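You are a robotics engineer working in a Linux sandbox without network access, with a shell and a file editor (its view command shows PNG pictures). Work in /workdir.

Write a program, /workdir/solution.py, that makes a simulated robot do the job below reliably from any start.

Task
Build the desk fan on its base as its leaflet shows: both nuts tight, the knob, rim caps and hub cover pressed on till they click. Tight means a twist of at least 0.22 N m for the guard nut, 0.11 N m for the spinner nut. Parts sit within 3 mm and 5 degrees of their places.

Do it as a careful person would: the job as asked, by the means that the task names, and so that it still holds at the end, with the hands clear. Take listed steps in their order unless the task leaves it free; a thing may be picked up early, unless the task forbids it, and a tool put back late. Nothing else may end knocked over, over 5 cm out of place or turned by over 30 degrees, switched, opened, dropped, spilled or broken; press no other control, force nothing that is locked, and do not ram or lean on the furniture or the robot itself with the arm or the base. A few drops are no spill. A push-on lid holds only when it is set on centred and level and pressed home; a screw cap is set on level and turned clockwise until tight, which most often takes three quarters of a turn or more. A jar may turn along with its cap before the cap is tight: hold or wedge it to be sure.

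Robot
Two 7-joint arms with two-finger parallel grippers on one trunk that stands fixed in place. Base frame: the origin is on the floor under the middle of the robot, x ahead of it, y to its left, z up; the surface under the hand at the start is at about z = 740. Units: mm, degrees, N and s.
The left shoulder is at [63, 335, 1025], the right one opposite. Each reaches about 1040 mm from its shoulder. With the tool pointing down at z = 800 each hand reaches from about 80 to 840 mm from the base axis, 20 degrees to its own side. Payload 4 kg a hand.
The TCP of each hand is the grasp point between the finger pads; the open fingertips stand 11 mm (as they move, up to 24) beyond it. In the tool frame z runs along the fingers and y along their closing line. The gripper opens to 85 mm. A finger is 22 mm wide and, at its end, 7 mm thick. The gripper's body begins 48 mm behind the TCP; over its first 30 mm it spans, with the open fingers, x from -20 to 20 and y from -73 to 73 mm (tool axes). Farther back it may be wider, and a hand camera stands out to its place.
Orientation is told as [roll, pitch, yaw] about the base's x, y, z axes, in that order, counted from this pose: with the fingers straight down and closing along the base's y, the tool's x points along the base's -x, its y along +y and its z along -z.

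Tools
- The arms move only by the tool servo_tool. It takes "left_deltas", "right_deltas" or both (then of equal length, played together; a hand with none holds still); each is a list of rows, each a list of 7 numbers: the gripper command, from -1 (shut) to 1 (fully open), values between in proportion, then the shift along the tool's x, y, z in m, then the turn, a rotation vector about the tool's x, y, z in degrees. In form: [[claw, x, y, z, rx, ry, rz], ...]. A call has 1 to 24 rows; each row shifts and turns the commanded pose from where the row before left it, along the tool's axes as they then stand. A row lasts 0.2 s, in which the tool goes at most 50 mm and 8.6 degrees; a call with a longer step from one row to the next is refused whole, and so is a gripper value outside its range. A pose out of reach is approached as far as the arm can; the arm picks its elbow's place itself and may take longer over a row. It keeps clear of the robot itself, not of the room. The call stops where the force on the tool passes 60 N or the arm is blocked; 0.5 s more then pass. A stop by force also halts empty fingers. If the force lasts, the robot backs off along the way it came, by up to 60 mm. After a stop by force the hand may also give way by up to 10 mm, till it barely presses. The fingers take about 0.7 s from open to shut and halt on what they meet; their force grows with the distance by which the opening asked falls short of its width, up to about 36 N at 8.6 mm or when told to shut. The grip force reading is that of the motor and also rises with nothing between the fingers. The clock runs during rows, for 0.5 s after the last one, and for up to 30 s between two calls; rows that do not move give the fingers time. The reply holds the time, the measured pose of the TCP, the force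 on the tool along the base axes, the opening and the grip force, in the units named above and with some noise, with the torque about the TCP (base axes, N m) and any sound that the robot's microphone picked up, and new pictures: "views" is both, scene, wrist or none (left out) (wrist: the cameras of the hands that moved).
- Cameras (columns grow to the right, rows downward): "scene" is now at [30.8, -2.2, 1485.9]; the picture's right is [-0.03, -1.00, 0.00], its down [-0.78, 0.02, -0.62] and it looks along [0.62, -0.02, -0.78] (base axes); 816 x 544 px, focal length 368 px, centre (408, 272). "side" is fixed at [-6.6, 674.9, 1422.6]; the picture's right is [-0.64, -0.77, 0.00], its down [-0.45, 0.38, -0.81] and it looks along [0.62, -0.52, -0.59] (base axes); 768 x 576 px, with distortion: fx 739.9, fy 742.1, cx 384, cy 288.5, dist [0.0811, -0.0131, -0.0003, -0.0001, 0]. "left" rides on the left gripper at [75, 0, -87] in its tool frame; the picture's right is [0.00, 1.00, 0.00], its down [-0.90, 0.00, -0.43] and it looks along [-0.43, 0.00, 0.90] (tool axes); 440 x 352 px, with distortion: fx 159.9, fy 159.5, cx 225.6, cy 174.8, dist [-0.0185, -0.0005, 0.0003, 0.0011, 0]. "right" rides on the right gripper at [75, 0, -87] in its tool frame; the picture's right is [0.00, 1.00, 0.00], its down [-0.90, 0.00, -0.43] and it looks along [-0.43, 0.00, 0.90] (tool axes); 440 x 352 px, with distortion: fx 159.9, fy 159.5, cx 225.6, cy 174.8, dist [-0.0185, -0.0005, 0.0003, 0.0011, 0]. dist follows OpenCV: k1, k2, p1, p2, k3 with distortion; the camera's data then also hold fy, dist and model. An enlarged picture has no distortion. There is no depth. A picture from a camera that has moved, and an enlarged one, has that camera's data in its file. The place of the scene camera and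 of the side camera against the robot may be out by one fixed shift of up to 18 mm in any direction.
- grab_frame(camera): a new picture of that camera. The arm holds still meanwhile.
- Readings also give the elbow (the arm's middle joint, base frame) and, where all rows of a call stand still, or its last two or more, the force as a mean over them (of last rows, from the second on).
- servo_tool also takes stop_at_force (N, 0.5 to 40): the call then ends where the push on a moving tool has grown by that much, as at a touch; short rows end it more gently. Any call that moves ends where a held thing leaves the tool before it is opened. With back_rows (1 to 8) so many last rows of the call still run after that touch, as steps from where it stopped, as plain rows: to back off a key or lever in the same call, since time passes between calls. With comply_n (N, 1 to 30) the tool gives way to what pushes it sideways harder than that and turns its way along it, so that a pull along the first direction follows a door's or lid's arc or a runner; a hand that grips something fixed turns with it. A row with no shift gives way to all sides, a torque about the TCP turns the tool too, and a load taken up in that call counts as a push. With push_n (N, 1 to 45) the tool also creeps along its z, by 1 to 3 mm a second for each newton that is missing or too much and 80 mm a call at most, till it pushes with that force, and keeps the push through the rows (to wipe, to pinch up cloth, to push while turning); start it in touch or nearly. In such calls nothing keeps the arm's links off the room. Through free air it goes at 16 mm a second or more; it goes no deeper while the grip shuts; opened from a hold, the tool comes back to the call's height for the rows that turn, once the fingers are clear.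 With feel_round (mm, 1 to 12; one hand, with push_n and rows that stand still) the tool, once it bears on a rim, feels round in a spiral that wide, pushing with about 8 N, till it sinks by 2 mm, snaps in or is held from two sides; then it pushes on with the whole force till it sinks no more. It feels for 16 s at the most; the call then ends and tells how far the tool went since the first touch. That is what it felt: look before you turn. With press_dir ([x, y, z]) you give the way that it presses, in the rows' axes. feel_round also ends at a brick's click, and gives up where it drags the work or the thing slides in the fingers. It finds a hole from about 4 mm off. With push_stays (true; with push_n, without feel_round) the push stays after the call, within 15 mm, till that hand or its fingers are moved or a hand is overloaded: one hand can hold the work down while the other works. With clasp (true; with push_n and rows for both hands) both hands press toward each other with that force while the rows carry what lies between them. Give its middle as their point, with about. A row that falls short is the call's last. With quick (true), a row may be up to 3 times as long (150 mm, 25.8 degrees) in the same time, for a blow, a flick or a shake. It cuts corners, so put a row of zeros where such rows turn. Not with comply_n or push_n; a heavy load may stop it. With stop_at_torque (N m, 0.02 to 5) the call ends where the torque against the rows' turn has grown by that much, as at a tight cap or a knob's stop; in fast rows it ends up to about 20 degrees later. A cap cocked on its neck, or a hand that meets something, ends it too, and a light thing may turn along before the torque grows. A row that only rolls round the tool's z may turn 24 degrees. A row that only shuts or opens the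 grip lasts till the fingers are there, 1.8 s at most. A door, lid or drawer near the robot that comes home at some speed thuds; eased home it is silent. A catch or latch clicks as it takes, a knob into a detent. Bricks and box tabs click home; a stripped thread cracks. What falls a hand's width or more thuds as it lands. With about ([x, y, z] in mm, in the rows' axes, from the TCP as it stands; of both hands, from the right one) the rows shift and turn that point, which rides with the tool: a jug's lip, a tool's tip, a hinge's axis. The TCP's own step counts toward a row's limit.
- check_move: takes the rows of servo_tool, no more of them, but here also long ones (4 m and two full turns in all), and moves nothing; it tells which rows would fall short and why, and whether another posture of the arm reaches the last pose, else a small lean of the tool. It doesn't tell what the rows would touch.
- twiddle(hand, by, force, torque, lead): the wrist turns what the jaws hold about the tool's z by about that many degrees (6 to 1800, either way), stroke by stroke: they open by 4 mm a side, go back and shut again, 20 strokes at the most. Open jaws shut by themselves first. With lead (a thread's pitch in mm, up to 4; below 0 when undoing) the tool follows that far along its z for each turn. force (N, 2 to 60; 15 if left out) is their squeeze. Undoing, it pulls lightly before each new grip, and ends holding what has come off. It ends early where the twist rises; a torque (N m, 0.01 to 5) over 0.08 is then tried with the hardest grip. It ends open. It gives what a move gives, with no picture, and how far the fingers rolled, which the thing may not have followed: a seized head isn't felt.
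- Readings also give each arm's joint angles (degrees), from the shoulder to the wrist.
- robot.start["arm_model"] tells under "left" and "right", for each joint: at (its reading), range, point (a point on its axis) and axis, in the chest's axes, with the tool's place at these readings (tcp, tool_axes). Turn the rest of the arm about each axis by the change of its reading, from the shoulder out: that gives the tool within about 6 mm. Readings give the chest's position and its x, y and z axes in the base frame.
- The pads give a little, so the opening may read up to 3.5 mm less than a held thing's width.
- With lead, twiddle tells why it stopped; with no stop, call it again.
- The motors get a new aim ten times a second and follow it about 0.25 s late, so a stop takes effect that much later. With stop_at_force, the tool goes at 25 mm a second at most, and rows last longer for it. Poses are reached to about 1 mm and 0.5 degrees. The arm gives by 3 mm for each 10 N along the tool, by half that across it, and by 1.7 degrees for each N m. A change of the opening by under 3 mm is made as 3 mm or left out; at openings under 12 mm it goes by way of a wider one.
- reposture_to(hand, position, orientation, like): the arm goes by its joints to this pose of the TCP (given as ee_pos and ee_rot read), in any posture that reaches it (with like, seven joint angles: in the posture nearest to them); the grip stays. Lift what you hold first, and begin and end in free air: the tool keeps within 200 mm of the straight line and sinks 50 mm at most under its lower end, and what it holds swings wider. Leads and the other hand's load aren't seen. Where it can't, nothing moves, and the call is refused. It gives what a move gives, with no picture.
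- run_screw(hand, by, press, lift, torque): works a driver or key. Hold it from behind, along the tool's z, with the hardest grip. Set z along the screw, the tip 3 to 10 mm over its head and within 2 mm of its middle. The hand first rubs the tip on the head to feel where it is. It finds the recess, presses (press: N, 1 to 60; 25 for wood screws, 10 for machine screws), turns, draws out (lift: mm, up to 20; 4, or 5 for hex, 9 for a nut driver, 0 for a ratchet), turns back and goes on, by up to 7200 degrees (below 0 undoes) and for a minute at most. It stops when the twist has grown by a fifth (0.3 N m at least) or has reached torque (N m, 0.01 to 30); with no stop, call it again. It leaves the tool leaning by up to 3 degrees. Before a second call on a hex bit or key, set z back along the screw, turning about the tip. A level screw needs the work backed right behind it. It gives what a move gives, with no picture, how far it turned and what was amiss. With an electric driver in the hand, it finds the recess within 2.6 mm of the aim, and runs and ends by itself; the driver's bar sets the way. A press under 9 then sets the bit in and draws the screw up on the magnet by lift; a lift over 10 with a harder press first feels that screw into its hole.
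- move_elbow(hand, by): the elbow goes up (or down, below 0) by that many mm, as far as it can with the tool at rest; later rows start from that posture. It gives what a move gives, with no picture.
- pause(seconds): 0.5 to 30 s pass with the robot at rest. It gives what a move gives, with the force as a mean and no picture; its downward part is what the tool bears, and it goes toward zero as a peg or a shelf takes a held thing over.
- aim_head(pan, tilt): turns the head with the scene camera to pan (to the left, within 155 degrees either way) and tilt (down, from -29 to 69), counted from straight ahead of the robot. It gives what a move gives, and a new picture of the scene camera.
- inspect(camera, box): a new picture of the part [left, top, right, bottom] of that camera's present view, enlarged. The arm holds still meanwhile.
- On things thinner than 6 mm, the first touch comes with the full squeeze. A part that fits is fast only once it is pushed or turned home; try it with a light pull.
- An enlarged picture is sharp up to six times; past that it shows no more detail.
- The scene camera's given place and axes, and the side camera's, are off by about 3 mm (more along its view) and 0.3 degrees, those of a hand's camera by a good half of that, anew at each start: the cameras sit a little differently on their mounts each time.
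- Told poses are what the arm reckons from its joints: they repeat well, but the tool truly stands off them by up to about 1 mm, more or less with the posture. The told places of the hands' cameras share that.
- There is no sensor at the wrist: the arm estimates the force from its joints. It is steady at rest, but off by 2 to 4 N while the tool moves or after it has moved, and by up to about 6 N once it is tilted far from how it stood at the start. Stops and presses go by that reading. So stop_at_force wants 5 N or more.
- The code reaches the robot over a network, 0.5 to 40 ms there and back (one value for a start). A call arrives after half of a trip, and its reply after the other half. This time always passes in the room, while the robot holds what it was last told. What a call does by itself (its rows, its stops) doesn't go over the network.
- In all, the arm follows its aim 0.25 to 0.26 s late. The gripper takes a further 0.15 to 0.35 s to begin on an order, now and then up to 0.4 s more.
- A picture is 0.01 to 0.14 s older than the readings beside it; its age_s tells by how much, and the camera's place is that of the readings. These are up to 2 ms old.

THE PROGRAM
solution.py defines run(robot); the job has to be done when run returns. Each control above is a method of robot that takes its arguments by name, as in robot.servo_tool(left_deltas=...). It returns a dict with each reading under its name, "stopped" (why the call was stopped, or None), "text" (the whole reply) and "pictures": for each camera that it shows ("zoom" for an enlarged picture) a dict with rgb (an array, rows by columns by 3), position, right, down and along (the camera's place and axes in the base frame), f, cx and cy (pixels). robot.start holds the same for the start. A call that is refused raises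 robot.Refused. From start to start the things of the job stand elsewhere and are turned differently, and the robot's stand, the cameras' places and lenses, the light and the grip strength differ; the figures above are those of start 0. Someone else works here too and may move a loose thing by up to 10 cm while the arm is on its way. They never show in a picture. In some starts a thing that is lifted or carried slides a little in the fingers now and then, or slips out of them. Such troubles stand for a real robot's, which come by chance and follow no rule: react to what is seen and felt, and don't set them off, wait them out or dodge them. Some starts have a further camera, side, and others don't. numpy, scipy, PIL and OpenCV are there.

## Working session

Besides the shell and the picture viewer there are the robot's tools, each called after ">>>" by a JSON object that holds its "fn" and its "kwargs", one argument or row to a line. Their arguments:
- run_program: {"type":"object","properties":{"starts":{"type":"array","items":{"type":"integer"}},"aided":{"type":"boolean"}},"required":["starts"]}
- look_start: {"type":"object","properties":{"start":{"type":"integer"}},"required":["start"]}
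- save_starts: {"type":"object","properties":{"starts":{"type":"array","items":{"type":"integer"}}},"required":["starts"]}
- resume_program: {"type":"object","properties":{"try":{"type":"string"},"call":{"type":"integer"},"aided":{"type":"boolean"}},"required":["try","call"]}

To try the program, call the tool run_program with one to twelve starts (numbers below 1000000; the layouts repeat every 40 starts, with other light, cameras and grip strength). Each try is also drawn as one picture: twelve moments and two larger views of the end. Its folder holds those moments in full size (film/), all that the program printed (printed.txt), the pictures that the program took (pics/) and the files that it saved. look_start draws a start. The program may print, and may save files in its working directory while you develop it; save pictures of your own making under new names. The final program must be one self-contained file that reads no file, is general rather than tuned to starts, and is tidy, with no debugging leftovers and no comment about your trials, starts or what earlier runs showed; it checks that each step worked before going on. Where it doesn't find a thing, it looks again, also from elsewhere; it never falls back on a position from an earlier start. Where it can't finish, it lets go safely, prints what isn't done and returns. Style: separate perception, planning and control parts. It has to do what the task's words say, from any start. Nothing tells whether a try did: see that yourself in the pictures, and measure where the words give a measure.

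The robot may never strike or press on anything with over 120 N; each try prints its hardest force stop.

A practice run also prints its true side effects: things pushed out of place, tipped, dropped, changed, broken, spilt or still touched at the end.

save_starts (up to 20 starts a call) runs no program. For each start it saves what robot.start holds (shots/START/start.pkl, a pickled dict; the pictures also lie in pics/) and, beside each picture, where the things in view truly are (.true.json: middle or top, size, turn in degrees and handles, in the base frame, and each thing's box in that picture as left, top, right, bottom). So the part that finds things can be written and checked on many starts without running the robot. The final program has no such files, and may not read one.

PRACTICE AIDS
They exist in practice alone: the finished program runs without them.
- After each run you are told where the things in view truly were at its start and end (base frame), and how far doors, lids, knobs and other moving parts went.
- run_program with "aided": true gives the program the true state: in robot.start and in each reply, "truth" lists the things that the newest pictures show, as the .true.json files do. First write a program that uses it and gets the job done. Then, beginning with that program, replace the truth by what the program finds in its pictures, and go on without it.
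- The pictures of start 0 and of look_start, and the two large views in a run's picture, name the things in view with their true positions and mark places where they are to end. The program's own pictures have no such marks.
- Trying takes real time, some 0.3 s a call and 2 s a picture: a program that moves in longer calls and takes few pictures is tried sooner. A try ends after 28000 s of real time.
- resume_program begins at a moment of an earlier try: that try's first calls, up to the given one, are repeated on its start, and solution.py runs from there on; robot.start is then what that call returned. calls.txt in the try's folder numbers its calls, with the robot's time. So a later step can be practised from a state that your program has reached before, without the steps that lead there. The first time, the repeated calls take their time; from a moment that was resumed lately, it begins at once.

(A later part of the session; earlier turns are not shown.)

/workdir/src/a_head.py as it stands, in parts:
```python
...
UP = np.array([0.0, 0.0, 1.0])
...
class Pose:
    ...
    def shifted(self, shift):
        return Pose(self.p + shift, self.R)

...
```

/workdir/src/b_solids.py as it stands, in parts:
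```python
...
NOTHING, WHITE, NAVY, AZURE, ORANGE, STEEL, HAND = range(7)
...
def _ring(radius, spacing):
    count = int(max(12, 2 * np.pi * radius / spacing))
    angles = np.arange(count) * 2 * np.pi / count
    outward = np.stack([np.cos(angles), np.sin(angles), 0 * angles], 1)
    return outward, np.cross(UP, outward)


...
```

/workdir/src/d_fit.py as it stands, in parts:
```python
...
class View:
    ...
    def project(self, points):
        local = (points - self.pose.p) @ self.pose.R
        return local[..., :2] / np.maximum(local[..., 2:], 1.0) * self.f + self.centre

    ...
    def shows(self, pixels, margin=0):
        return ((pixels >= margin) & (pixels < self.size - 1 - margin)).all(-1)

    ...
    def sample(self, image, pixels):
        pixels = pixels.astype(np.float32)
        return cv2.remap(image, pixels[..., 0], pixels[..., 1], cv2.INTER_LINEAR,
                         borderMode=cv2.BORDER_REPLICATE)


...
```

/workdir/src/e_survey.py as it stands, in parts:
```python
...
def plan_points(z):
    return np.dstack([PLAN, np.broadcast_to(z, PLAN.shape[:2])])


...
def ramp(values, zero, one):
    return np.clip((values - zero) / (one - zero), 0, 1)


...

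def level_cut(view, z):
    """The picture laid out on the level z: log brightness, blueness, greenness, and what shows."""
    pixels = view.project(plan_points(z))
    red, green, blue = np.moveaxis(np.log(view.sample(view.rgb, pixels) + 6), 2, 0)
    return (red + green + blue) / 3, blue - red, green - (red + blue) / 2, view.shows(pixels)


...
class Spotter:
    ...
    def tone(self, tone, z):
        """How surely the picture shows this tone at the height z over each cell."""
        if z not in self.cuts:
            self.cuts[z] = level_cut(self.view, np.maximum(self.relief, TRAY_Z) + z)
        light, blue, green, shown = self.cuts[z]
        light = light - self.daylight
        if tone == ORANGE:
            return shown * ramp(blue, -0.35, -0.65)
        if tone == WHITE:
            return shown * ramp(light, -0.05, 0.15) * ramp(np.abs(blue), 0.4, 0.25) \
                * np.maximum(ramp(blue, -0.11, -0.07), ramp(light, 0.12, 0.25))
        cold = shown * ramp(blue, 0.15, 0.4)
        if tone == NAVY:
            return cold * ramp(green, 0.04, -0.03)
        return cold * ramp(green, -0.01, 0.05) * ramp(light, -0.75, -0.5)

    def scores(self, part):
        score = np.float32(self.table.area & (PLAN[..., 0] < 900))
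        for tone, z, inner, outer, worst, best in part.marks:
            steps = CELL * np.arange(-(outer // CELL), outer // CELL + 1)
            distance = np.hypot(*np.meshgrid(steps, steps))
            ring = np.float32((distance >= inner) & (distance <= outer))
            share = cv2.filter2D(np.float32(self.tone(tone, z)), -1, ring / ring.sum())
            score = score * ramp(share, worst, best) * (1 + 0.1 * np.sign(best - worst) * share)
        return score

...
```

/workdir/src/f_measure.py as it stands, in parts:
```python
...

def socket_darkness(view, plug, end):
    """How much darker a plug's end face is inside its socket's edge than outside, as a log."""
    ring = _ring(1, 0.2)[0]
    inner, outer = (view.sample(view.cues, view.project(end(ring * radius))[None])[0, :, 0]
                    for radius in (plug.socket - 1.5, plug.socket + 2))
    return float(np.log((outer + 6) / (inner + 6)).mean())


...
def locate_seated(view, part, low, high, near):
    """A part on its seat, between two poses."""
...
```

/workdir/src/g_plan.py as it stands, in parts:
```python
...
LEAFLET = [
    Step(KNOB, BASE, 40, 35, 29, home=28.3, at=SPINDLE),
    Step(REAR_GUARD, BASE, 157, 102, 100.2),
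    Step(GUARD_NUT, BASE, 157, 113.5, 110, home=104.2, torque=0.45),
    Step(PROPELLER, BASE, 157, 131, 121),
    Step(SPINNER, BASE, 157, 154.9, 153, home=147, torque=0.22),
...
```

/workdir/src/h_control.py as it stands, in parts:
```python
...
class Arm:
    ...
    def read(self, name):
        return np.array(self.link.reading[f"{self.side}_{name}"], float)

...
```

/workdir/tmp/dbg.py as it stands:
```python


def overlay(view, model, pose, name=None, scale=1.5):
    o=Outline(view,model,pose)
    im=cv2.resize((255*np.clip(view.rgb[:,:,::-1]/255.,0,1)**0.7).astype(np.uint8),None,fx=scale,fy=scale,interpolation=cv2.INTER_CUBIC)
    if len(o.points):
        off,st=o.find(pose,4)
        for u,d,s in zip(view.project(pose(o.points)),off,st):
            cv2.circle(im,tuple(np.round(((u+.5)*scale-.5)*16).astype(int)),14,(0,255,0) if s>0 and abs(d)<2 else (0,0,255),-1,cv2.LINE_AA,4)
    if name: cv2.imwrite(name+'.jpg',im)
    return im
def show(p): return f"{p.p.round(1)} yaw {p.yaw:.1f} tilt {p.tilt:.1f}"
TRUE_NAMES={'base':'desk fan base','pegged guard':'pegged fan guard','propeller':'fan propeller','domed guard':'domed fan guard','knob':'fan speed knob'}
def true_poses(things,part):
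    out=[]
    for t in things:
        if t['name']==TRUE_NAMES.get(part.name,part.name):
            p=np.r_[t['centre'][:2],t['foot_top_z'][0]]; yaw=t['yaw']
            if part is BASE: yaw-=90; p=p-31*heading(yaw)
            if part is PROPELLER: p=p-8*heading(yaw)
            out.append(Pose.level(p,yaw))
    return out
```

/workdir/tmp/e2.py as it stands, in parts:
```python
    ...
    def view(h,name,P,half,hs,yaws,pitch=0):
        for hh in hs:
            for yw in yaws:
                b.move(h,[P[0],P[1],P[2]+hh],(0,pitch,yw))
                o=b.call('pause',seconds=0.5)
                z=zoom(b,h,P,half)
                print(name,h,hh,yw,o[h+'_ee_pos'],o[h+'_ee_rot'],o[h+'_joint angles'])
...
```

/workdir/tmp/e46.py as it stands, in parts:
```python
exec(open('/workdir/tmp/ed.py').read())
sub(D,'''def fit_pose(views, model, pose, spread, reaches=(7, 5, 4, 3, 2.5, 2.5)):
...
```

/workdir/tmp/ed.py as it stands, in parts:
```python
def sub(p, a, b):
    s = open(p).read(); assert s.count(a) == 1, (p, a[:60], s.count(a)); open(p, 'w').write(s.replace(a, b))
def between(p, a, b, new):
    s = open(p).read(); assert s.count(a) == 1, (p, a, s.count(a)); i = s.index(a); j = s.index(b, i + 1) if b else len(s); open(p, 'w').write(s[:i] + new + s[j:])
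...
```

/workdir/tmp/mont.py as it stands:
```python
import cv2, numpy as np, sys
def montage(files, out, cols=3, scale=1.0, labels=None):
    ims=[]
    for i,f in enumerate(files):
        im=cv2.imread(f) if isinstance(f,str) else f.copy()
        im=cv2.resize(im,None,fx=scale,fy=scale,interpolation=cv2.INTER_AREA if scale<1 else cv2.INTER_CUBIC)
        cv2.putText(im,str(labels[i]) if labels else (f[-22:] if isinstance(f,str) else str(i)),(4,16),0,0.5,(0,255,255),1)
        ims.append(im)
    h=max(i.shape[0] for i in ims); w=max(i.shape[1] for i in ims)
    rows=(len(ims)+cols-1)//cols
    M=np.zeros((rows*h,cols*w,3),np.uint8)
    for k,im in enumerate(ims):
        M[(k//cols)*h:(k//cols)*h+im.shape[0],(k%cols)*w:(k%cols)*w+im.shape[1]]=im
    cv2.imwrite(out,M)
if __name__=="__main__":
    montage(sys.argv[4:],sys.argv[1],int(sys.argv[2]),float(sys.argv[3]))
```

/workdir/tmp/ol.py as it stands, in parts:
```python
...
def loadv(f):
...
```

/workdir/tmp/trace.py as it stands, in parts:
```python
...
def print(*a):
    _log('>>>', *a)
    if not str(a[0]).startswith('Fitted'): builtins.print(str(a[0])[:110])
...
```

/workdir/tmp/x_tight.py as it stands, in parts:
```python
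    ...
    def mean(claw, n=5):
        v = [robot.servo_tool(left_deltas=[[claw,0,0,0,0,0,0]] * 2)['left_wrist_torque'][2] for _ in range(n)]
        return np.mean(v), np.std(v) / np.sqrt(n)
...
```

>>> {"fn": "run_program", "kwargs": {
  "starts": [241,245,247,249,250,254,258,260,266,268,277,279]
}}

```text
start 241: the program ran to its end; ended at 813 s after 405 calls; force stops 0; side effects: none; picture: runs/051_start241/film.png
truly, at the start (base frame, mm): desk fan base middle [611.0, 68.0, 818.0], turned -83.0 degrees; pegged fan guard middle [619.0, 277.0, 770.0], turned -87.0 degrees; fan propeller middle [561.0, -136.0, 757.0], turned -89.0 degrees; domed fan guard middle [662.0, -283.0, 767.0], turned -89.0 degrees; guard nut middle [665.0, 420.0, 750.0], turned -87.0 degrees; spinner nut middle [596.0, 416.0, 751.0], turned -87.0 degrees; rim cap middle [482.0, 354.0, 751.0], turned -87.0 degrees; rim cap middle [485.0, 304.0, 751.0], turned -87.0 degrees; rim cap middle [488.0, 254.0, 751.0], turned -87.0 degrees; rim cap middle [490.0, 204.0, 751.0], turned -87.0 degrees; hub cover middle [533.0, -302.0, 752.0], turned 40.0 degrees; fan speed knob middle [492.0, 528.0, 748.0], turned -92.0 degrees; fan nuts tray middle [586.0, 315.0, 745.0], turned -87.0 degrees; fan blade tray middle [617.0, -212.0, 745.0], turned -89.0 degrees
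truly, at the end (base frame, mm): desk fan base middle [392.0, 17.0, 818.0], turned -83.0 degrees; pegged fan guard middle [423.0, 21.0, 866.0], turned -83.0 degrees; fan propeller middle [424.0, 13.0, 874.0], turned -77.0 degrees; domed fan guard middle [422.0, 21.0, 899.0], turned -83.0 degrees; guard nut middle [423.0, 20.0, 851.0], turned -141.0 degrees; spinner nut middle [423.0, 20.0, 895.0], turned -138.0 degrees; rim cap middle [352.0, 76.0, 890.0], turned -131.0 degrees; rim cap middle [478.0, 91.0, 890.0], turned -38.0 degrees; rim cap middle [494.0, -35.0, 890.0], turned -123.0 degrees; rim cap middle [367.0, -50.0, 890.0], turned 155.0 degrees; hub cover middle [422.0, 21.0, 919.0], turned 86.0 degrees; fan speed knob middle [318.0, 8.0, 776.0], turned -158.0 degrees; stock card middle [90.0, -567.0, 851.0], turned -176.0 degrees; fan nuts tray middle [586.0, 315.0, 745.0], turned -87.0 degrees

start 245: the program ran to its end; ended at 822 s after 406 calls; force stops 0; side effects: none; picture: runs/051_start245/film.png
truly, at the start (base frame, mm): desk fan base middle [679.0, 15.0, 818.0], turned 103.0 degrees; pegged fan guard middle [709.0, 267.0, 770.0], turned -87.0 degrees; fan propeller middle [654.0, -214.0, 757.0], turned -97.0 degrees; domed fan guard middle [734.0, -374.0, 767.0], turned -97.0 degrees; guard nut middle [757.0, 409.0, 750.0], turned -87.0 degrees; spinner nut middle [687.0, 406.0, 751.0], turned -87.0 degrees; rim cap middle [573.0, 345.0, 751.0], turned -87.0 degrees; rim cap middle [576.0, 295.0, 751.0], turned -87.0 degrees; rim cap middle [578.0, 245.0, 751.0], turned -87.0 degrees; rim cap middle [581.0, 195.0, 751.0], turned -87.0 degrees; hub cover middle [621.0, -348.0, 752.0], turned 175.0 degrees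; fan speed knob middle [581.0, 431.0, 752.0], turned 43.0 degrees; fan blade tray middle [700.0, -298.0, 745.0], turned -97.0 degrees; fan nuts tray middle [677.0, 305.0, 745.0], turned -87.0 degrees
truly, at the end (base frame, mm): desk fan base middle [550.0, 14.0, 818.0], turned 102.0 degrees; pegged fan guard middle [520.0, 8.0, 866.0], turned -78.0 degrees; fan propeller middle [524.0, 1.0, 874.0], turned -64.0 degrees; domed fan guard middle [520.0, 8.0, 899.0], turned -78.0 degrees; guard nut middle [520.0, 8.0, 851.0], turned -137.0 degrees; spinner nut middle [520.0, 8.0, 895.0], turned -133.0 degrees; rim cap middle [595.0, -41.0, 890.0], turned -115.0 degrees; rim cap middle [471.0, -68.0, 890.0], turned 152.0 degrees; rim cap middle [444.0, 57.0, 890.0], turned -106.0 degrees; rim cap middle [569.0, 83.0, 890.0], turned -16.0 degrees; hub cover middle [520.0, 8.0, 919.0], turned -139.0 degrees; fan speed knob middle [623.0, 30.0, 776.0], turned -74.0 degrees; stock card middle [190.0, -617.0, 851.0], turned -176.0 degrees

start 247: the program ran to its end; ended at 812 s after 394 calls; force stops 0; side effects: none; picture: runs/051_start247/film.png
truly, at the start (base frame, mm): desk fan base middle [592.0, 62.0, 818.0], turned -89.0 degrees; pegged fan guard middle [641.0, 285.0, 770.0], turned -90.0 degrees; fan propeller middle [542.0, -139.0, 757.0], turned -86.0 degrees; domed fan guard middle [651.0, -281.0, 767.0], turned -86.0 degrees; guard nut middle [696.0, 425.0, 750.0], turned -90.0 degrees; spinner nut middle [626.0, 425.0, 751.0], turned -90.0 degrees; rim cap middle [509.0, 370.0, 751.0], turned -90.0 degrees; rim cap middle [509.0, 320.0, 751.0], turned -90.0 degrees; rim cap middle [509.0, 270.0, 751.0], turned -90.0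 degrees; rim cap middle [509.0, 220.0, 751.0], turned -90.0 degrees; hub cover middle [505.0, -264.0, 752.0], turned 127.0 degrees; fan speed knob middle [552.0, 515.0, 748.0], turned 99.0 degrees; fan nuts tray middle [611.0, 325.0, 745.0], turned -90.0 degrees; fan blade tray middle [603.0, -212.0, 745.0], turned -86.0 degrees
truly, at the end (base frame, mm): desk fan base middle [414.0, 36.0, 818.0], turned -89.0 degrees; pegged fan guard middle [445.0, 37.0, 866.0], turned -88.0 degrees; fan propeller middle [448.0, 30.0, 874.0], turned -62.0 degrees; domed fan guard middle [445.0, 37.0, 899.0], turned -88.0 degrees; guard nut middle [445.0, 37.0, 851.0], turned -149.0 degrees; spinner nut middle [445.0, 37.0, 895.0], turned -140.0 degrees; rim cap middle [379.0, 99.0, 890.0], turned -150.0 degrees; rim cap middle [506.0, 103.0, 890.0], turned -45.0 degrees; rim cap middle [510.0, -25.0, 890.0], turned -121.0 degrees; rim cap middle [383.0, -28.0, 890.0], turned 145.0 degrees; hub cover middle [445.0, 37.0, 919.0], turned 167.0 degrees; fan speed knob middle [340.0, 34.0, 776.0], turned 53.0 degrees; stock card middle [90.0, -567.0, 851.0], turned -176.0 degrees; fan nuts tray middle [611.0, 325.0, 745.0], turned -90.0 degrees

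start 249: the program ran to its end; ended at 1110 s after 544 calls; force stops 0; side effects: none; picture: runs/051_start249/film.png
truly, at the start (base frame, mm): desk fan base middle [741.0, -37.0, 818.0], turned -92.0 degrees; pegged fan guard middle [732.0, 187.0, 770.0], turned -91.0 degrees; fan propeller middle [647.0, -220.0, 757.0], turned -94.0 degrees; domed fan guard middle [735.0, -375.0, 767.0], turned -94.0 degrees; guard nut middle [789.0, 326.0, 750.0], turned -91.0 degrees; spinner nut middle [719.0, 327.0, 751.0], turned -91.0 degrees; rim cap middle [601.0, 274.0, 751.0], turned -91.0 degrees; rim cap middle [600.0, 224.0, 751.0], turned -91.0 degrees; rim cap middle [600.0, 174.0, 751.0], turned -91.0 degrees; rim cap middle [599.0, 124.0, 751.0], turned -91.0 degrees; hub cover middle [601.0, -343.0, 752.0], turned -120.0 degrees; fan speed knob middle [557.0, 446.0, 748.0], turned 80.0 degrees; fan blade tray middle [697.0, -301.0, 745.0], turned -94.0 degrees; fan nuts tray middle [703.0, 228.0, 745.0], turned -91.0 degrees
truly, at the end (base frame, mm): desk fan base middle [468.0, -37.0, 818.0], turned -92.0 degrees; pegged fan guard middle [499.0, -38.0, 866.0], turned -91.0 degrees; fan propeller middle [500.0, -45.0, 874.0], turned -75.0 degrees; domed fan guard middle [498.0, -38.0, 899.0], turned -91.0 degrees; guard nut middle [499.0, -38.0, 851.0], turned -140.0 degrees; spinner nut middle [499.0, -38.0, 895.0], turned -135.0 degrees; rim cap middle [577.0, 67.0, 748.0], turned 17.0 degrees; rim cap middle [564.0, 24.0, 890.0], turned -41.0 degrees; rim cap middle [561.0, -103.0, 890.0], turned -129.0 degrees; rim cap middle [434.0, -100.0, 890.0], turned 160.0 degrees; hub cover middle [601.0, -343.0, 752.0], turned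 -120.0 degrees; fan speed knob middle [394.0, -35.0, 776.0], turned 22.0 degrees; stock card middle [190.0, -667.0, 851.0], turned -176.0 degrees
Trouble: the left arm was stopped: stopped in row 8 (left hand): the held thing left the tool; the commanded p
Trouble: the fingers did not get the rim cap.
Trouble: the fingers did not get the rim cap.
Trouble: the fingers did not get the rim cap.
Trouble: the fingers did not get the rim cap.
Trouble: the fingers did not get the rim cap.
Trouble: it is not clear how the rim cap lies.
Trouble: it is not clear how the rim cap lies.
Not done: rim cap, hub cover.

start 250: the program ran to its end; ended at 817 s after 401 calls; force stops 0; side effects: none; picture: runs/051_start250/film.png
truly, at the start (base frame, mm): desk fan base middle [602.0, 39.0, 818.0], turned -90.0 degrees; pegged fan guard middle [621.0, 230.0, 770.0], turned -91.0 degrees; fan propeller middle [553.0, -158.0, 757.0], turned -94.0 degrees; domed fan guard middle [639.0, -314.0, 767.0], turned -94.0 degrees; guard nut middle [678.0, 369.0, 750.0], turned -91.0 degrees; spinner nut middle [608.0, 370.0, 751.0], turned -91.0 degrees; rim cap middle [490.0, 317.0, 751.0], turned -91.0 degrees; rim cap middle [489.0, 267.0, 751.0], turned -91.0 degrees; rim cap middle [489.0, 217.0, 751.0], turned -91.0 degrees; rim cap middle [488.0, 167.0, 751.0], turned -91.0 degrees; hub cover middle [501.0, -353.0, 752.0], turned -35.0 degrees; fan speed knob middle [535.0, 484.0, 748.0], turned 25.0 degrees; fan blade tray middle [602.0, -239.0, 745.0], turned -94.0 degrees; fan nuts tray middle [591.0, 270.0, 745.0], turned -91.0 degrees; desk fan leaflet middle [875.0, -280.0, 873.0], turned -90.0 degrees
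truly, at the end (base frame, mm): desk fan base middle [362.0, -2.0, 818.0], turned -89.0 degrees; pegged fan guard middle [393.0, -2.0, 866.0], turned -89.0 degrees; fan propeller middle [395.0, -9.0, 874.0], turned -72.0 degrees; domed fan guard middle [392.0, -2.0, 899.0], turned -89.0 degrees; guard nut middle [393.0, -1.0, 851.0], turned -131.0 degrees; spinner nut middle [393.0, -1.0, 895.0], turned -129.0 degrees; rim cap middle [327.0, 60.0, 890.0], turned -138.0 degrees; rim cap middle [455.0, 63.0, 890.0], turned -24.0 degrees; rim cap middle [458.0, -64.0, 890.0], turned -119.0 degrees; rim cap middle [330.0, -67.0, 890.0], turned 166.0 degrees; hub cover middle [392.0, -2.0, 919.0], turned 18.0 degrees; fan speed knob middle [288.0, -4.0, 776.0], turned -33.0 degrees; stock card middle [90.0, -617.0, 851.0], turned -176.0 degrees; fan nuts tray middle [591.0, 270.0, 745.0], turned -91.0 degrees

start 254: the program ran to its end; ended at 944 s after 459 calls; force stops 0; side effects: none; picture: runs/051_start254/film.png
truly, at the start (base frame, mm): desk fan base middle [630.0, 20.0, 818.0], turned -77.0 degrees; pegged fan guard middle [641.0, 235.0, 770.0], turned -90.0 degrees; fan propeller middle [536.0, -199.0, 757.0], turned -83.0 degrees; domed fan guard middle [652.0, -335.0, 767.0], turned -83.0 degrees; guard nut middle [696.0, 375.0, 750.0], turned -90.0 degrees; spinner nut middle [626.0, 375.0, 751.0], turned -90.0 degrees; rim cap middle [509.0, 320.0, 751.0], turned -90.0 degrees; rim cap middle [509.0, 270.0, 751.0], turned -90.0 degrees; rim cap middle [509.0, 220.0, 751.0], turned -90.0 degrees; rim cap middle [509.0, 170.0, 751.0], turned -90.0 degrees; hub cover middle [464.0, -314.0, 753.0], turned 7.0 degrees; fan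 speed knob middle [526.0, 475.0, 748.0], turned -107.0 degrees; fan blade tray middle [601.0, -269.0, 745.0], turned -83.0 degrees; fan nuts tray middle [611.0, 275.0, 745.0], turned -90.0 degrees; desk fan leaflet middle [875.0, -280.0, 873.0], turned -90.0 degrees
truly, at the end (base frame, mm): desk fan base middle [419.0, -17.0, 818.0], turned -77.0 degrees; pegged fan guard middle [450.0, -9.0, 866.0], turned -77.0 degrees; fan propeller middle [532.0, -193.0, 757.0], turned -88.0 degrees; domed fan guard middle [449.0, -9.0, 899.0], turned 13.0 degrees; guard nut middle [449.0, -10.0, 851.0], turned -146.0 degrees; spinner nut middle [449.0, -10.0, 895.0], turned -136.0 degrees; rim cap middle [373.0, 38.0, 890.0], turned -111.0 degrees; rim cap middle [497.0, 67.0, 890.0], turned -27.0 degrees; rim cap middle [526.0, -57.0, 890.0], turned -118.0 degrees; rim cap middle [402.0, -86.0, 890.0], turned 154.0 degrees; hub cover middle [449.0, -9.0, 919.0], turned 90.0 degrees; fan speed knob middle [347.0, -33.0, 776.0], turned -160.0 degrees; stock card middle [90.0, -617.0, 851.0], turned -176.0 degrees
Trouble: the pegged guard is not where it was.
Trouble: the right arm was stopped: stopped in row 5 (right hand): the held thing left the tool; the commanded

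start 258: the program ran to its end; ended at 815 s after 402 calls; force stops 0; side effects: none; picture: runs/051_start258/film.png
truly, at the start (base frame, mm): desk fan base middle [626.0, -69.0, 818.0], turned -84.0 degrees; pegged fan guard middle [691.0, 135.0, 770.0], turned -90.0 degrees; fan propeller middle [586.0, -323.0, 757.0], turned -89.0 degrees; domed fan guard middle [686.0, -471.0, 767.0], turned -89.0 degrees; guard nut middle [746.0, 275.0, 750.0], turned -90.0 degrees; spinner nut middle [676.0, 275.0, 751.0], turned -90.0 degrees; rim cap middle [559.0, 220.0, 751.0], turned -90.0 degrees; rim cap middle [559.0, 170.0, 751.0], turned -90.0 degrees; rim cap middle [559.0, 120.0, 751.0], turned -90.0 degrees; rim cap middle [559.0, 70.0, 751.0], turned -90.0 degrees; hub cover middle [527.0, -491.0, 752.0], turned 12.0 degrees; fan speed knob middle [526.0, 382.0, 748.0], turned 102.0 degrees; fan blade tray middle [642.0, -399.0, 745.0], turned -89.0 degrees; fan nuts tray middle [661.0, 175.0, 745.0], turned -90.0 degrees
truly, at the end (base frame, mm): desk fan base middle [419.0, -88.0, 818.0], turned -84.0 degrees; pegged fan guard middle [451.0, -85.0, 866.0], turned -84.0 degrees; fan propeller middle [454.0, -91.0, 874.0], turned -61.0 degrees; domed fan guard middle [451.0, -84.0, 899.0], turned -84.0 degrees; guard nut middle [450.0, -85.0, 851.0], turned -140.0 degrees; spinner nut middle [450.0, -85.0, 895.0], turned -130.0 degrees; rim cap middle [381.0, -28.0, 890.0], turned -127.0 degrees; rim cap middle [508.0, -15.0, 890.0], turned -22.0 degrees; rim cap middle [520.0, -142.0, 890.0], turned -107.0 degrees; rim cap middle [394.0, -154.0, 890.0], turned 156.0 degrees; hub cover middle [451.0, -84.0, 919.0], turned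 48.0 degrees; fan speed knob middle [346.0, -95.0, 776.0], turned 57.0 degrees; stock card middle [140.0, -717.0, 851.0], turned -176.0 degrees; fan blade tray middle [642.0, -399.0, 745.0], turned -89.0 degrees

start 260: the program ran to its end; ended at 858 s after 419 calls; force stops 0; side effects: none; picture: runs/051_start260/film.png
truly, at the start (base frame, mm): desk fan base middle [660.0, -67.0, 818.0], turned 86.0 degrees; pegged fan guard middle [668.0, 140.0, 770.0], turned -87.0 degrees; fan propeller middle [489.0, -353.0, 755.0], turned 158.0 degrees; domed fan guard middle [674.0, -453.0, 767.0], turned -168.0 degrees; guard nut middle [715.0, 283.0, 750.0], turned -87.0 degrees; spinner nut middle [645.0, 279.0, 751.0], turned -87.0 degrees; rim cap middle [531.0, 218.0, 751.0], turned -87.0 degrees; rim cap middle [534.0, 168.0, 751.0], turned -87.0 degrees; rim cap middle [537.0, 118.0, 751.0], turned -87.0 degrees; rim cap middle [539.0, 68.0, 751.0], turned -87.0 degrees; hub cover middle [677.0, -306.0, 752.0], turned -171.0 degrees; fan speed knob middle [533.0, 403.0, 748.0], turned -164.0 degrees; fan blade tray middle [658.0, -397.0, 745.0], turned -94.0 degrees; fan nuts tray middle [636.0, 178.0, 745.0], turned -87.0 degrees
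truly, at the end (base frame, mm): desk fan base middle [461.0, -91.0, 818.0], turned 83.0 degrees; pegged fan guard middle [430.0, -87.0, 866.0], turned -97.0 degrees; fan propeller middle [423.0, -91.0, 874.0], turned -153.0 degrees; domed fan guard middle [429.0, -87.0, 899.0], turned -97.0 degrees; guard nut middle [430.0, -87.0, 851.0], turned -140.0 degrees; spinner nut middle [430.0, -87.0, 895.0], turned -129.0 degrees; rim cap middle [485.0, -158.0, 890.0], turned -128.0 degrees; rim cap middle [359.0, -143.0, 890.0], turned 160.0 degrees; rim cap middle [374.0, -16.0, 890.0], turned -132.0 degrees; rim cap middle [501.0, -32.0, 890.0], turned -18.0 degrees; hub cover middle [429.0, -87.0, 919.0], turned -133.0 degrees; fan speed knob middle [534.0, -100.0, 776.0], turned 135.0 degrees; stock card middle [140.0, -717.0, 851.0], turned -176.0 degrees; fan blade tray middle [658.0, -397.0, 745.0], turned -94.0 degrees

start 266: the program ran to its end; ended at 851 s after 411 calls; force stops 0; side effects: none; picture: runs/051_start266/film.png
truly, at the start (base frame, mm): desk fan base middle [625.0, 24.0, 818.0], turned -94.0 degrees; pegged fan guard middle [682.0, 223.0, 770.0], turned -89.0 degrees; fan propeller middle [603.0, -187.0, 757.0], turned -92.0 degrees; domed fan guard middle [696.0, -339.0, 767.0], turned -92.0 degrees; guard nut middle [735.0, 364.0, 750.0], turned -89.0 degrees; spinner nut middle [665.0, 363.0, 751.0], turned -89.0 degrees; rim cap middle [549.0, 306.0, 751.0], turned -89.0 degrees; rim cap middle [550.0, 256.0, 751.0], turned -89.0 degrees; rim cap middle [551.0, 206.0, 751.0], turned -89.0 degrees; rim cap middle [552.0, 156.0, 751.0], turned -89.0 degrees; hub cover middle [561.0, -390.0, 752.0], turned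 -27.0 degrees; fan speed knob middle [552.0, 472.0, 748.0], turned 19.0 degrees; fan nuts tray middle [652.0, 263.0, 745.0], turned -89.0 degrees; fan blade tray middle [655.0, -266.0, 745.0], turned -92.0 degrees
truly, at the end (base frame, mm): desk fan base middle [435.0, -18.0, 818.0], turned -94.0 degrees; pegged fan guard middle [466.0, -20.0, 866.0], turned -94.0 degrees; fan propeller middle [468.0, -27.0, 874.0], turned -71.0 degrees; domed fan guard middle [466.0, -20.0, 899.0], turned -94.0 degrees; guard nut middle [466.0, -20.0, 851.0], turned -123.0 degrees; spinner nut middle [466.0, -20.0, 895.0], turned -136.0 degrees; rim cap middle [407.0, 47.0, 890.0], turned -144.0 degrees; rim cap middle [534.0, 39.0, 890.0], turned -39.0 degrees; rim cap middle [526.0, -88.0, 890.0], turned -130.0 degrees; rim cap middle [399.0, -80.0, 890.0], turned 143.0 degrees; hub cover middle [466.0, -20.0, 919.0], turned 19.0 degrees; fan speed knob middle [361.0, -14.0, 776.0], turned -38.0 degrees; stock card middle [140.0, -617.0, 851.0], turned -176.0 degrees
Trouble: the domed guard is not where it was.

start 268: the program ran to its end; ended at 805 s after 402 calls; force stops 0; side effects: none; picture: runs/051_start268/film.png
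truly, at the start (base frame, mm): desk fan base middle [575.0, 78.0, 818.0], turned -99.0 degrees; pegged fan guard middle [641.0, 285.0, 770.0], turned -90.0 degrees; fan propeller middle [555.0, -125.0, 757.0], turned -93.0 degrees; domed fan guard middle [646.0, -278.0, 767.0], turned -93.0 degrees; guard nut middle [696.0, 425.0, 750.0], turned -90.0 degrees; spinner nut middle [626.0, 425.0, 751.0], turned -90.0 degrees; rim cap middle [509.0, 370.0, 751.0], turned -90.0 degrees; rim cap middle [509.0, 320.0, 751.0], turned -90.0 degrees; rim cap middle [509.0, 270.0, 751.0], turned -90.0 degrees; rim cap middle [509.0, 220.0, 751.0], turned -90.0 degrees; hub cover middle [497.0, -344.0, 752.0], turned 30.0 degrees; fan speed knob middle [501.0, 532.0, 748.0], turned 94.0 degrees; fan blade tray middle [607.0, -204.0, 745.0], turned -93.0 degrees; fan nuts tray middle [611.0, 325.0, 745.0], turned -90.0 degrees; desk fan leaflet middle [884.0, -226.0, 873.0], turned -89.0 degrees
truly, at the end (base frame, mm): desk fan base middle [398.0, 49.0, 818.0], turned -98.0 degrees; pegged fan guard middle [429.0, 44.0, 866.0], turned -99.0 degrees; fan propeller middle [433.0, 37.0, 874.0], turned -65.0 degrees; domed fan guard middle [429.0, 44.0, 899.0], turned -9.0 degrees; guard nut middle [429.0, 44.0, 851.0], turned -127.0 degrees; spinner nut middle [429.0, 44.0, 895.0], turned -139.0 degrees; rim cap middle [376.0, 117.0, 890.0], turned -132.0 degrees; rim cap middle [502.0, 97.0, 890.0], turned -32.0 degrees; rim cap middle [482.0, -29.0, 890.0], turned -124.0 degrees; rim cap middle [356.0, -8.0, 890.0], turned -33.0 degrees; hub cover middle [429.0, 44.0, 919.0], turned 163.0 degrees; fan speed knob middle [325.0, 59.0, 776.0], turned 31.0 degrees; stock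 card middle [90.0, -567.0, 851.0], turned -176.0 degrees; fan nuts tray middle [611.0, 325.0, 745.0], turned -90.0 degrees

start 277: the program ran to its end; ended at 881 s after 437 calls; force stops 0; side effects: none; picture: runs/051_start277/film.png
truly, at the start (base frame, mm): desk fan base middle [653.0, -17.0, 818.0], turned -84.0 degrees; pegged fan guard middle [691.0, 185.0, 770.0], turned -90.0 degrees; fan propeller middle [596.0, -221.0, 757.0], turned -94.0 degrees; domed fan guard middle [682.0, -377.0, 767.0], turned -94.0 degrees; guard nut middle [746.0, 325.0, 750.0], turned -90.0 degrees; spinner nut middle [676.0, 325.0, 751.0], turned -90.0 degrees; rim cap middle [559.0, 270.0, 751.0], turned -90.0 degrees; rim cap middle [559.0, 220.0, 751.0], turned -90.0 degrees; rim cap middle [559.0, 170.0, 751.0], turned -90.0 degrees; rim cap middle [559.0, 120.0, 751.0], turned -90.0 degrees; hub cover middle [557.0, -386.0, 752.0], turned 0.0 degrees; fan speed knob middle [387.0, 267.0, 748.0], turned -172.0 degrees; fan blade tray middle [645.0, -302.0, 745.0], turned -94.0 degrees; fan nuts tray middle [661.0, 225.0, 745.0], turned -90.0 degrees
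truly, at the end (base frame, mm): desk fan base middle [443.0, -57.0, 818.0], turned -82.0 degrees; pegged fan guard middle [474.0, -52.0, 866.0], turned -81.0 degrees; fan propeller middle [476.0, -60.0, 874.0], turned -73.0 degrees; domed fan guard middle [473.0, -53.0, 899.0], turned -81.0 degrees; guard nut middle [474.0, -52.0, 851.0], turned -120.0 degrees; spinner nut middle [474.0, -52.0, 895.0], turned -121.0 degrees; rim cap middle [401.0, 1.0, 890.0], turned -125.0 degrees; rim cap middle [527.0, 20.0, 890.0], turned -31.0 degrees; rim cap middle [546.0, -106.0, 890.0], turned 129.0 degrees; rim cap middle [420.0, -125.0, 890.0], turned 156.0 degrees; hub cover middle [473.0, -53.0, 919.0], turned 51.0 degrees; fan speed knob middle [370.0, -68.0, 776.0], turned 164.0 degrees; stock card middle [140.0, -667.0, 851.0], turned -176.0 degrees
Trouble: the right arm was stopped: stopped in row 16 (right hand): the held thing left the tool; the commande
Trouble: the fingers did not get the rim cap.

start 279: the program ran to its end; ended at 830 s after 412 calls; force stops 0; side effects: none; picture: runs/051_start279/film.png
truly, at the start (base frame, mm): desk fan base middle [603.0, -101.0, 818.0], turned -93.0 degrees; pegged fan guard middle [608.0, 140.0, 770.0], turned -94.0 degrees; fan propeller middle [546.0, -301.0, 757.0], turned -93.0 degrees; domed fan guard middle [636.0, -456.0, 767.0], turned -93.0 degrees; guard nut middle [673.0, 276.0, 750.0], turned -94.0 degrees; spinner nut middle [603.0, 281.0, 751.0], turned -94.0 degrees; rim cap middle [483.0, 234.0, 751.0], turned -94.0 degrees; rim cap middle [479.0, 185.0, 751.0], turned -94.0 degrees; rim cap middle [476.0, 135.0, 751.0], turned -94.0 degrees; rim cap middle [472.0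, 85.0, 751.0], turned -94.0 degrees; hub cover middle [712.0, -265.0, 752.0], turned 163.0 degrees; fan speed knob middle [515.0, 314.0, 752.0], turned -59.0 degrees; fan nuts tray middle [581.0, 182.0, 745.0], turned -94.0 degrees; fan blade tray middle [597.0, -381.0, 745.0], turned -93.0 degrees
truly, at the end (base frame, mm): desk fan base middle [406.0, -101.0, 818.0], turned -93.0 degrees; pegged fan guard middle [437.0, -103.0, 866.0], turned -93.0 degrees; fan propeller middle [595.0, -281.0, 757.0], turned -95.0 degrees; domed fan guard middle [438.0, -103.0, 900.0], turned -93.0 degrees; guard nut middle [437.0, -103.0, 851.0], turned -137.0 degrees; spinner nut middle [437.0, -103.0, 895.0], turned -125.0 degrees; rim cap middle [376.0, -36.0, 890.0], turned -141.0 degrees; rim cap middle [504.0, -42.0, 890.0], turned -36.0 degrees; rim cap middle [497.0, -169.0, 890.0], turned -118.0 degrees; rim cap middle [370.0, -163.0, 890.0], turned 150.0 degrees; hub cover middle [438.0, -103.0, 919.0], turned 45.0 degrees; fan speed knob middle [332.0, -97.0, 776.0], turned -180.0 degrees; fan blade tray middle [597.0, -381.0, 745.0], turned -93.0 degrees
Trouble: the fingers did not get the propeller.
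```

```bash
cd /workdir; for s in 254 279; do grep -A14 ">>> Trouble: the \(right arm\|fingers did not get the prop\)" runs/051_start$s/trace.txt | sed 's/ cpu .*//; s/  */ /g' | cut -c1-210; echo; done; echo; for f in runs/0{4[0-6],51}_start*/trace.txt; do grep -H "locate_seated" $f; done | sed 's/.*runs\///; s/\/trace.txt.*locate_seated_/ /; s/ \[.* s \([0-9.]*\) moved.*/ \1/' | awk '{n[$2]++; v[$2]=v[$2]" "$3} END{for(k in n) print k, v[k]}' | python3 -c "
import sys,numpy as np
for l in sys.stdin:
    a=l.split(); v=np.sort([float(x) for x in a[1:]]); print(a[0],len(v),v[:14],'p25',np.percentile(v,25),'med',np.median(v))"
```

```text
[ 389.3 #188] >>> Trouble: the right arm was stopped: stopped in row 5 (right hand): the held thing left the tool; the commanded pose is now the measured one.
[ 389.3 #188] STATE 188
[ 389.3 #188] free_hands
[ 393.2 #191] survey
[ 394.2 #194] o043_locate_base [447. -9.7 740. ] yaw -166.9 tilt 0.0 s 0.95 moved [-2.3 0.9 0. ] 
[ 394.2 #194] loose [('domed guard', [652.0, -336.0]), ('propeller', [536.0, -192.0]), ('hub cover', [462.0, -314.0]), ('spinner nut', [622.0, 376.0]), ('rim cap', [504.0, 220.0]), ('rim cap', [504.0, 170.0]), 
[ 394.2 #194] true []
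[ 398.5 #196] o044_locate_base [450.1 -11.3 740. ] yaw -167.1 tilt 0.0 s 0.90 moved [ 3.2 -1.6 0. ] 
[ 398.5 #196] o045_locate_turned_base [450.1 -11.3 740. ] yaw -167.1 tilt 0.0 s 0.98 moved [ 0. -0. 0.] 
[ 403.9 #198] o046_locate_base [449.9 -11.4 740. ] yaw -167.1 tilt 0.0 s 0.92 moved [-0.2 -0.1 0. ] 
[ 403.9 #198] o047_locate_seated_propeller [449.6 -11.6 861.1] yaw -167.1 tilt 0.0 s 0.63 moved [-0.3 -0.1 0.1] 
[ 405.1 #200] o048_locate_base [450. -11.4 740. ] yaw -167.1 tilt 0.0 s 0.91 moved [ 0.1 -0. 0. ] 
[ 405.1 #200] o049_locate_seated_propeller [448.8 -12.2 862. ] yaw -167.1 tilt 0.0 s 0.62 moved [-1.1 -0.7 1. ] 
[ 405.1 #200] >>> Fitted the propeller.
[ 405.1 #200] STATE 200

[ 374.1 #175] >>> Trouble: the fingers did not get the propeller.
[ 374.1 #175] STATE 175
[ 374.1 #175] free_hands
[ 381.9 #179] (move repeated) right [ 400. -480. 1090.] [0.8 0.2 0.1] [-31. 9. -9. 89. 2. 83. -1.]
[ 382.6 #180] survey
[ 383.6 #183] o036_locate_base [ 437.9 -100.5 739.9] yaw 177.1 tilt 0.0 s 0.95 moved [1.6 2.7 0. ] 
[ 383.6 #183] loose [('domed guard', [636.0, -456.0]), ('propeller', [596.0, -276.0]), ('hub cover', [712.0, -264.0]), ('spinner nut', [606.0, 284.0]), ('rim cap', [472.0, 88.0]), ('rim cap', [474.0, 136.0]), (
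[ 383.6 #183] true []
[ 387.5 #185] o037_locate_base [ 436.8 -100.6 740. ] yaw 177.8 tilt 0.0 s 0.94 moved [-1.1 -0.2 0. ] 
[ 387.5 #185] o038_locate_turned_base [ 436.8 -100.6 740. ] yaw 177.8 tilt 0.0 s 1.02 moved [-0. -0. 0.] 
[ 393.1 #187] o039_locate_base [ 436.7 -100.7 740. ] yaw 177.8 tilt 0.0 s 0.94 moved [-0.1 -0.1 0. ] 
[ 393.1 #187] o040_locate_seated_propeller [ 436.6 -101.2 861. ] yaw 177.8 tilt 0.0 s 0.61 moved [-0.1 -0.5 0. ] 
[ 394.3 #189] o041_locate_base [ 436.6 -100.8 740. ] yaw 177.8 tilt 0.0 s 0.94 moved [-0. -0.1 0. ] 
[ 394.3 #189] o042_locate_seated_propeller [ 436.6 -100.8 860. ] yaw 177.8 tilt 0.0 s 0.66 moved [ 0. 0. -1.] 
[ 394.3 #189] >>> Fitted the propeller.


domed_guard 60 [0.26 0.29 0.31 0.31 0.31 0.32 0.32 0.32 0.73 0.73 0.74 0.74 0.76 0.76] p25 0.76 med 0.78
hub_cover 8 [0.06 0.07 0.08 0.09 0.09 0.1  0.1  0.1 ] p25 0.0775 med 0.09
guard_nut 111 [0.22 0.23 0.24 0.73 0.74 0.75 0.77 0.77 0.77 0.79 0.8  0.81 0.83 0.83] p25 0.86 med 0.91
propeller 62 [0.4  0.45 0.47 0.48 0.48 0.52 0.53 0.61 0.62 0.63 0.66 0.87 0.88 0.88] p25 0.89 med 0.91
rim_cap 16 [0.   0.   0.   0.   0.   0.   0.   0.01 0.01 0.01 0.01 0.01 0.12 0.2 ] p25 0.0 med 0.01
knob 14 [0.   0.   0.   0.01 0.02 0.02 0.03 0.06 0.06 0.06 0.06 0.06 0.06 0.06] p25 0.0125 med 0.045
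spinner_nut 118 [0.02 0.08 0.12 0.15 0.57 0.59 0.59 0.62 0.63 0.63 0.66 0.68 0.68 0.69] p25 0.7324999999999999 med 0.86
pegged_guard 65 [0.01 0.02 0.02 0.02 0.04 0.04 0.04 0.04 0.05 0.05 0.05 0.93 0.94 0.94] p25 0.95 med 0.96
```

```bash
cd /workdir && ls runs/051_start279/o04[0-2]* && cat tmp/ol.py | head -50 && python3 tmp/mont.py tmp/m.png 3 0.9 runs/051_start279/o040_*.jpg runs/051_start254/o047_*.jpg $(ls runs/051_start268/o*seated_propeller.jpg | head -1)
```

```text
runs/051_start279/o040_locate_seated_propeller.jpg
runs/051_start279/o040_locate_seated_propeller.pkl
runs/051_start279/o041_locate_base.jpg
runs/051_start279/o041_locate_base.pkl
runs/051_start279/o042_locate_seated_propeller.jpg
runs/051_start279/o042_locate_seated_propeller.pkl
"""offline loader for trace pkl files"""
import pickle,glob,sys,numpy as np,cv2
sys.path.insert(0,'/workdir/tmp')
exec(''.join(open(f).read() for f in sorted(glob.glob('/workdir/src/[a-z]_*.py')))+open('/workdir/tmp/dbg.py').read())
np.set_printoptions(suppress=True,precision=1,linewidth=200)
PARTS={q.name+t:r for q in (BASE,*SPOTTING_ORDER) for t,r in (('',q),(' lying',q.lying),(' inverted',q.inverted)) if r}
def loadv(f):
    d=pickle.load(open(f,'rb')); pic=dict(d['picture']); pic['rgb']=cv2.imdecode(d['png'],1)
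    screens=[]
    for h in d['hand']:
        h=Pose(*h)
        if 'tools' in d: k=int(np.argmin([np.linalg.norm(np.array(t)-h.p) for t in d['tools']]))
        else: k=int(h.p[1]<0)
        screens.append((hand_solids(d['widths'][k]),h)); d['side']=k; d['tool']=h
    v=View(pic,Pose(),d['gains'],screens); v.pose=Pose(*d['pose']); d['view']=v
    if 'members' in d:
        d['near']=[(PARTS[n],Pose(p,R)) for n,p,R in d['near']]
        d['model']=Model([(PARTS[n],Pose(p,R)) for n,p,R in d['members']],d['near'],[(PARTS[n],Pose(p,R)) for n,p,R in d.get('maybe',[])]); d['start']=Pose(*d['start']); d['fit']=Pose(*d['fit']); d['part']=d['model'].members[0][0]
    return d
```

View /workdir/tmp/m.png

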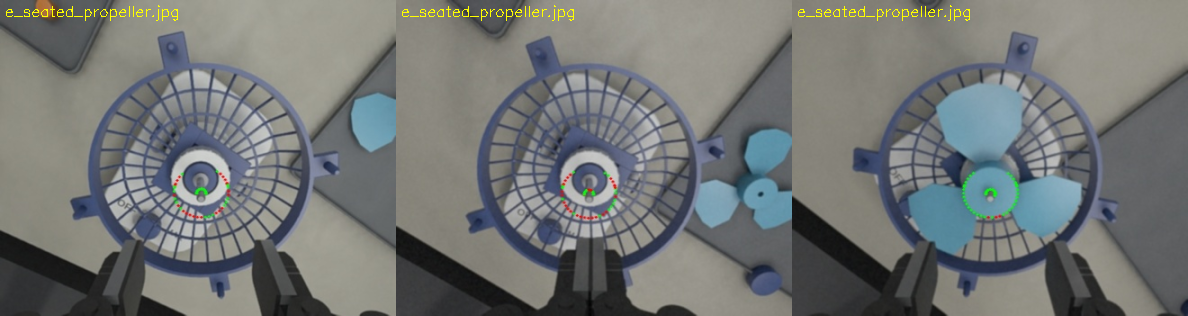

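```bash
cd /workdir && cat > tmp/e47.py <<'EOF'
exec(open('/workdir/tmp/ed.py').read())
sub(E, '''def level_cut(view, z):
    """The picture laid out on the level z: log brightness, blueness, greenness, and what shows."""
    pixels = view.project(plan_points(z))
    red, green, blue = np.moveaxis(np.log(view.sample(view.rgb, pixels) + 6), 2, 0)
    return (red + green + blue) / 3, blue - red, green - (red + blue) / 2, view.shows(pixels)
''', '''def colours_at(view, points):
    """Log brightness, blueness and greenness at a grid of points, and which of them show."""
    pixels = view.project(points)
    red, green, blue = np.moveaxis(np.log(view.sample(view.rgb, pixels) + 6), 2, 0)
    return (red + green + blue) / 3, blue - red, green - (red + blue) / 2, view.shows(pixels)


def level_cut(view, z):
    """The picture laid out on the level z."""
    return colours_at(view, plan_points(z))


def hue(tone, blue, green):
    """How well colours suit a tone, whatever their brightness."""
    if tone == ORANGE:
        return ramp(blue, -0.35, -0.65)
    if tone == WHITE:
        return ramp(np.abs(blue), 0.4, 0.25)
    greenness = ramp(green, 0.04, -0.03) if tone == NAVY else ramp(green, -0.01, 0.05)
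    return ramp(blue, 0.15, 0.4) * greenness
''')
between(E, '''        light = light - self.daylight
        if tone == ORANGE:''', '''    def scores(self, part):''', '''        light, suits = light - self.daylight, shown * hue(tone, blue, green)
        if tone == WHITE:
            return suits * ramp(light, -0.05, 0.15) \\
                * np.maximum(ramp(blue, -0.11, -0.07), ramp(light, 0.12, 0.25))
        return suits * ramp(light, -0.75, -0.5) if tone == AZURE else suits

''')
sub(F, '''def socket_darkness(view, plug, end):''', '''def hue_share(view, part, pose):
    """How much of the ring by which a part is spotted has the part's hue."""
    tone, z, inner, outer, _, _ = part.marks[0]
    ring = _ring(1, 0.1)[0] * (inner + outer) / 2 + UP * z
    _, blue, green, _ = colours_at(view, pose(ring)[None])
    return float(hue(tone, blue, green).mean())


def socket_darkness(view, plug, end):''')
EOF
cat tmp/ed.py; python3 tmp/e47.py && sed -n '/def tone(self/,/def scores/p' src/e_survey.py
cat > tmp/s1.py <<'EOF'
exec(open('/workdir/tmp/ol.py').read())
import collections,os
res=collections.defaultdict(list)
for f in sorted(sum((glob.glob(f'/workdir/runs/{r}_start*/o*_locate_seated_*.pkl') for r in ('033','040','043','045','046','051')),[])):
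    try: d=loadv(f)
    except Exception as e: continue
    part=d['part']; st=next(s for s in LEAFLET if s.part is part)
    low=d['start']; high=low.shifted(UP*((st.sunk if st.clicks else st.rest)-st.home))
    pose,s=locate_seated(d['view'],part,low,high,d['near'])
    res[part.name].append((round(hue_share(d['view'],part,pose),2),round(s,2),f[14:]))
pickle.dump(dict(res),open('/workdir/tmp/s1.pkl','wb'))
for k,v in res.items():
    a=np.array([x[:2] for x in v]); lo=a[a[:,1]<0.7]; hi=a[a[:,1]>=0.7]
    print(k,len(v),'| s<0.7: n',len(lo),'s',np.sort(lo[:,1])[-5:].round(2).tolist(),'hue',np.sort(lo[:,0])[-5:].round(2).tolist(),'| s>=0.7: n',len(hi),'s',np.sort(hi[:,1])[:4].round(2).tolist(),'hue',np.sort(hi[:,0])[:6].round(2).tolist())
EOF
time python3 tmp/s1.py
```

```text
def sub(p, a, b):
    s = open(p).read(); assert s.count(a) == 1, (p, a[:60], s.count(a)); open(p, 'w').write(s.replace(a, b))
def between(p, a, b, new):
    s = open(p).read(); assert s.count(a) == 1, (p, a, s.count(a)); i = s.index(a); j = s.index(b, i + 1) if b else len(s); open(p, 'w').write(s[:i] + new + s[j:])
A, B, C, D, E, F, G, H, Z = ('/workdir/src/' + n + '.py' for n in 'a_head b_solids c_parts d_fit e_survey f_measure g_plan h_control z_job'.split())
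    def tone(self, tone, z):
        """How surely the picture shows this tone at the height z over each cell."""
        if z not in self.cuts:
            self.cuts[z] = level_cut(self.view, np.maximum(self.relief, TRAY_Z) + z)
        light, blue, green, shown = self.cuts[z]
        light, suits = light - self.daylight, shown * hue(tone, blue, green)
        if tone == WHITE:
            return suits * ramp(light, -0.05, 0.15) \
                * np.maximum(ramp(blue, -0.11, -0.07), ramp(light, 0.12, 0.25))
        return suits * ramp(light, -0.75, -0.5) if tone == AZURE else suits

    def scores(self, part):
pegged guard 76 | s<0.7: n 15 s [0.04, 0.04, 0.04, 0.05, 0.05] hue [0.14, 0.14, 0.15, 0.17, 0.18] | s>=0.7: n 61 s [0.87, 0.88, 0.91, 0.92] hue [0.47, 0.49, 0.59, 0.62, 0.64, 0.64]
guard nut 133 | s<0.7: n 13 s [0.34, 0.34, 0.35, 0.35, 0.37] hue [0.15, 0.16, 0.18, 0.19, 0.19] | s>=0.7: n 120 s [0.79, 0.8, 0.8, 0.81] hue [1.0, 1.0, 1.0, 1.0, 1.0, 1.0]
propeller 76 | s<0.7: n 20 s [0.57, 0.59, 0.59, 0.6, 0.61] hue [0.26, 0.26, 0.26, 0.26, 0.27] | s>=0.7: n 56 s [0.87, 0.88, 0.89, 0.89] hue [1.0, 1.0, 1.0, 1.0, 1.0, 1.0]
spinner nut 128 | s<0.7: n 4 s [0.1, 0.14, 0.16, 0.19] hue [0.0, 0.0, 0.9, 0.91] | s>=0.7: n 124 s [0.89, 0.9, 0.9, 0.91] hue [1.0, 1.0, 1.0, 1.0, 1.0, 1.0]
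domed guard 74 | s<0.7: n 18 s [0.32, 0.32, 0.33, 0.33, 0.69] hue [0.88, 0.88, 0.88, 0.89, 1.0] | s>=0.7: n 56 s [0.7, 0.7, 0.71, 0.71] hue [1.0, 1.0, 1.0, 1.0, 1.0, 1.0]
rim cap 27 | s<0.7: n 24 s [0.01, 0.01, 0.09, 0.15, 0.21] hue [0.0, 0.0, 0.0, 0.0, 0.0] | s>=0.7: n 3 s [0.96, 1.0, 1.0] hue [1.0, 1.0, 1.0]
knob 18 | s<0.7: n 16 s [0.06, 0.07, 0.08, 0.08, 0.08] hue [0.0, 0.0, 0.0, 0.0, 0.0] | s>=0.7: n 2 s [0.86, 0.9] hue [0.84, 0.98]
hub cover 9 | s<0.7: n 9 s [0.12, 0.13, 0.13, 0.14, 0.16] hue [0.0, 0.0, 0.0, 0.01, 0.02] | s>=0.7: n 0 s [] hue []
real	1m3.579s
user	1m3.172s
sys	0m0.299s
```

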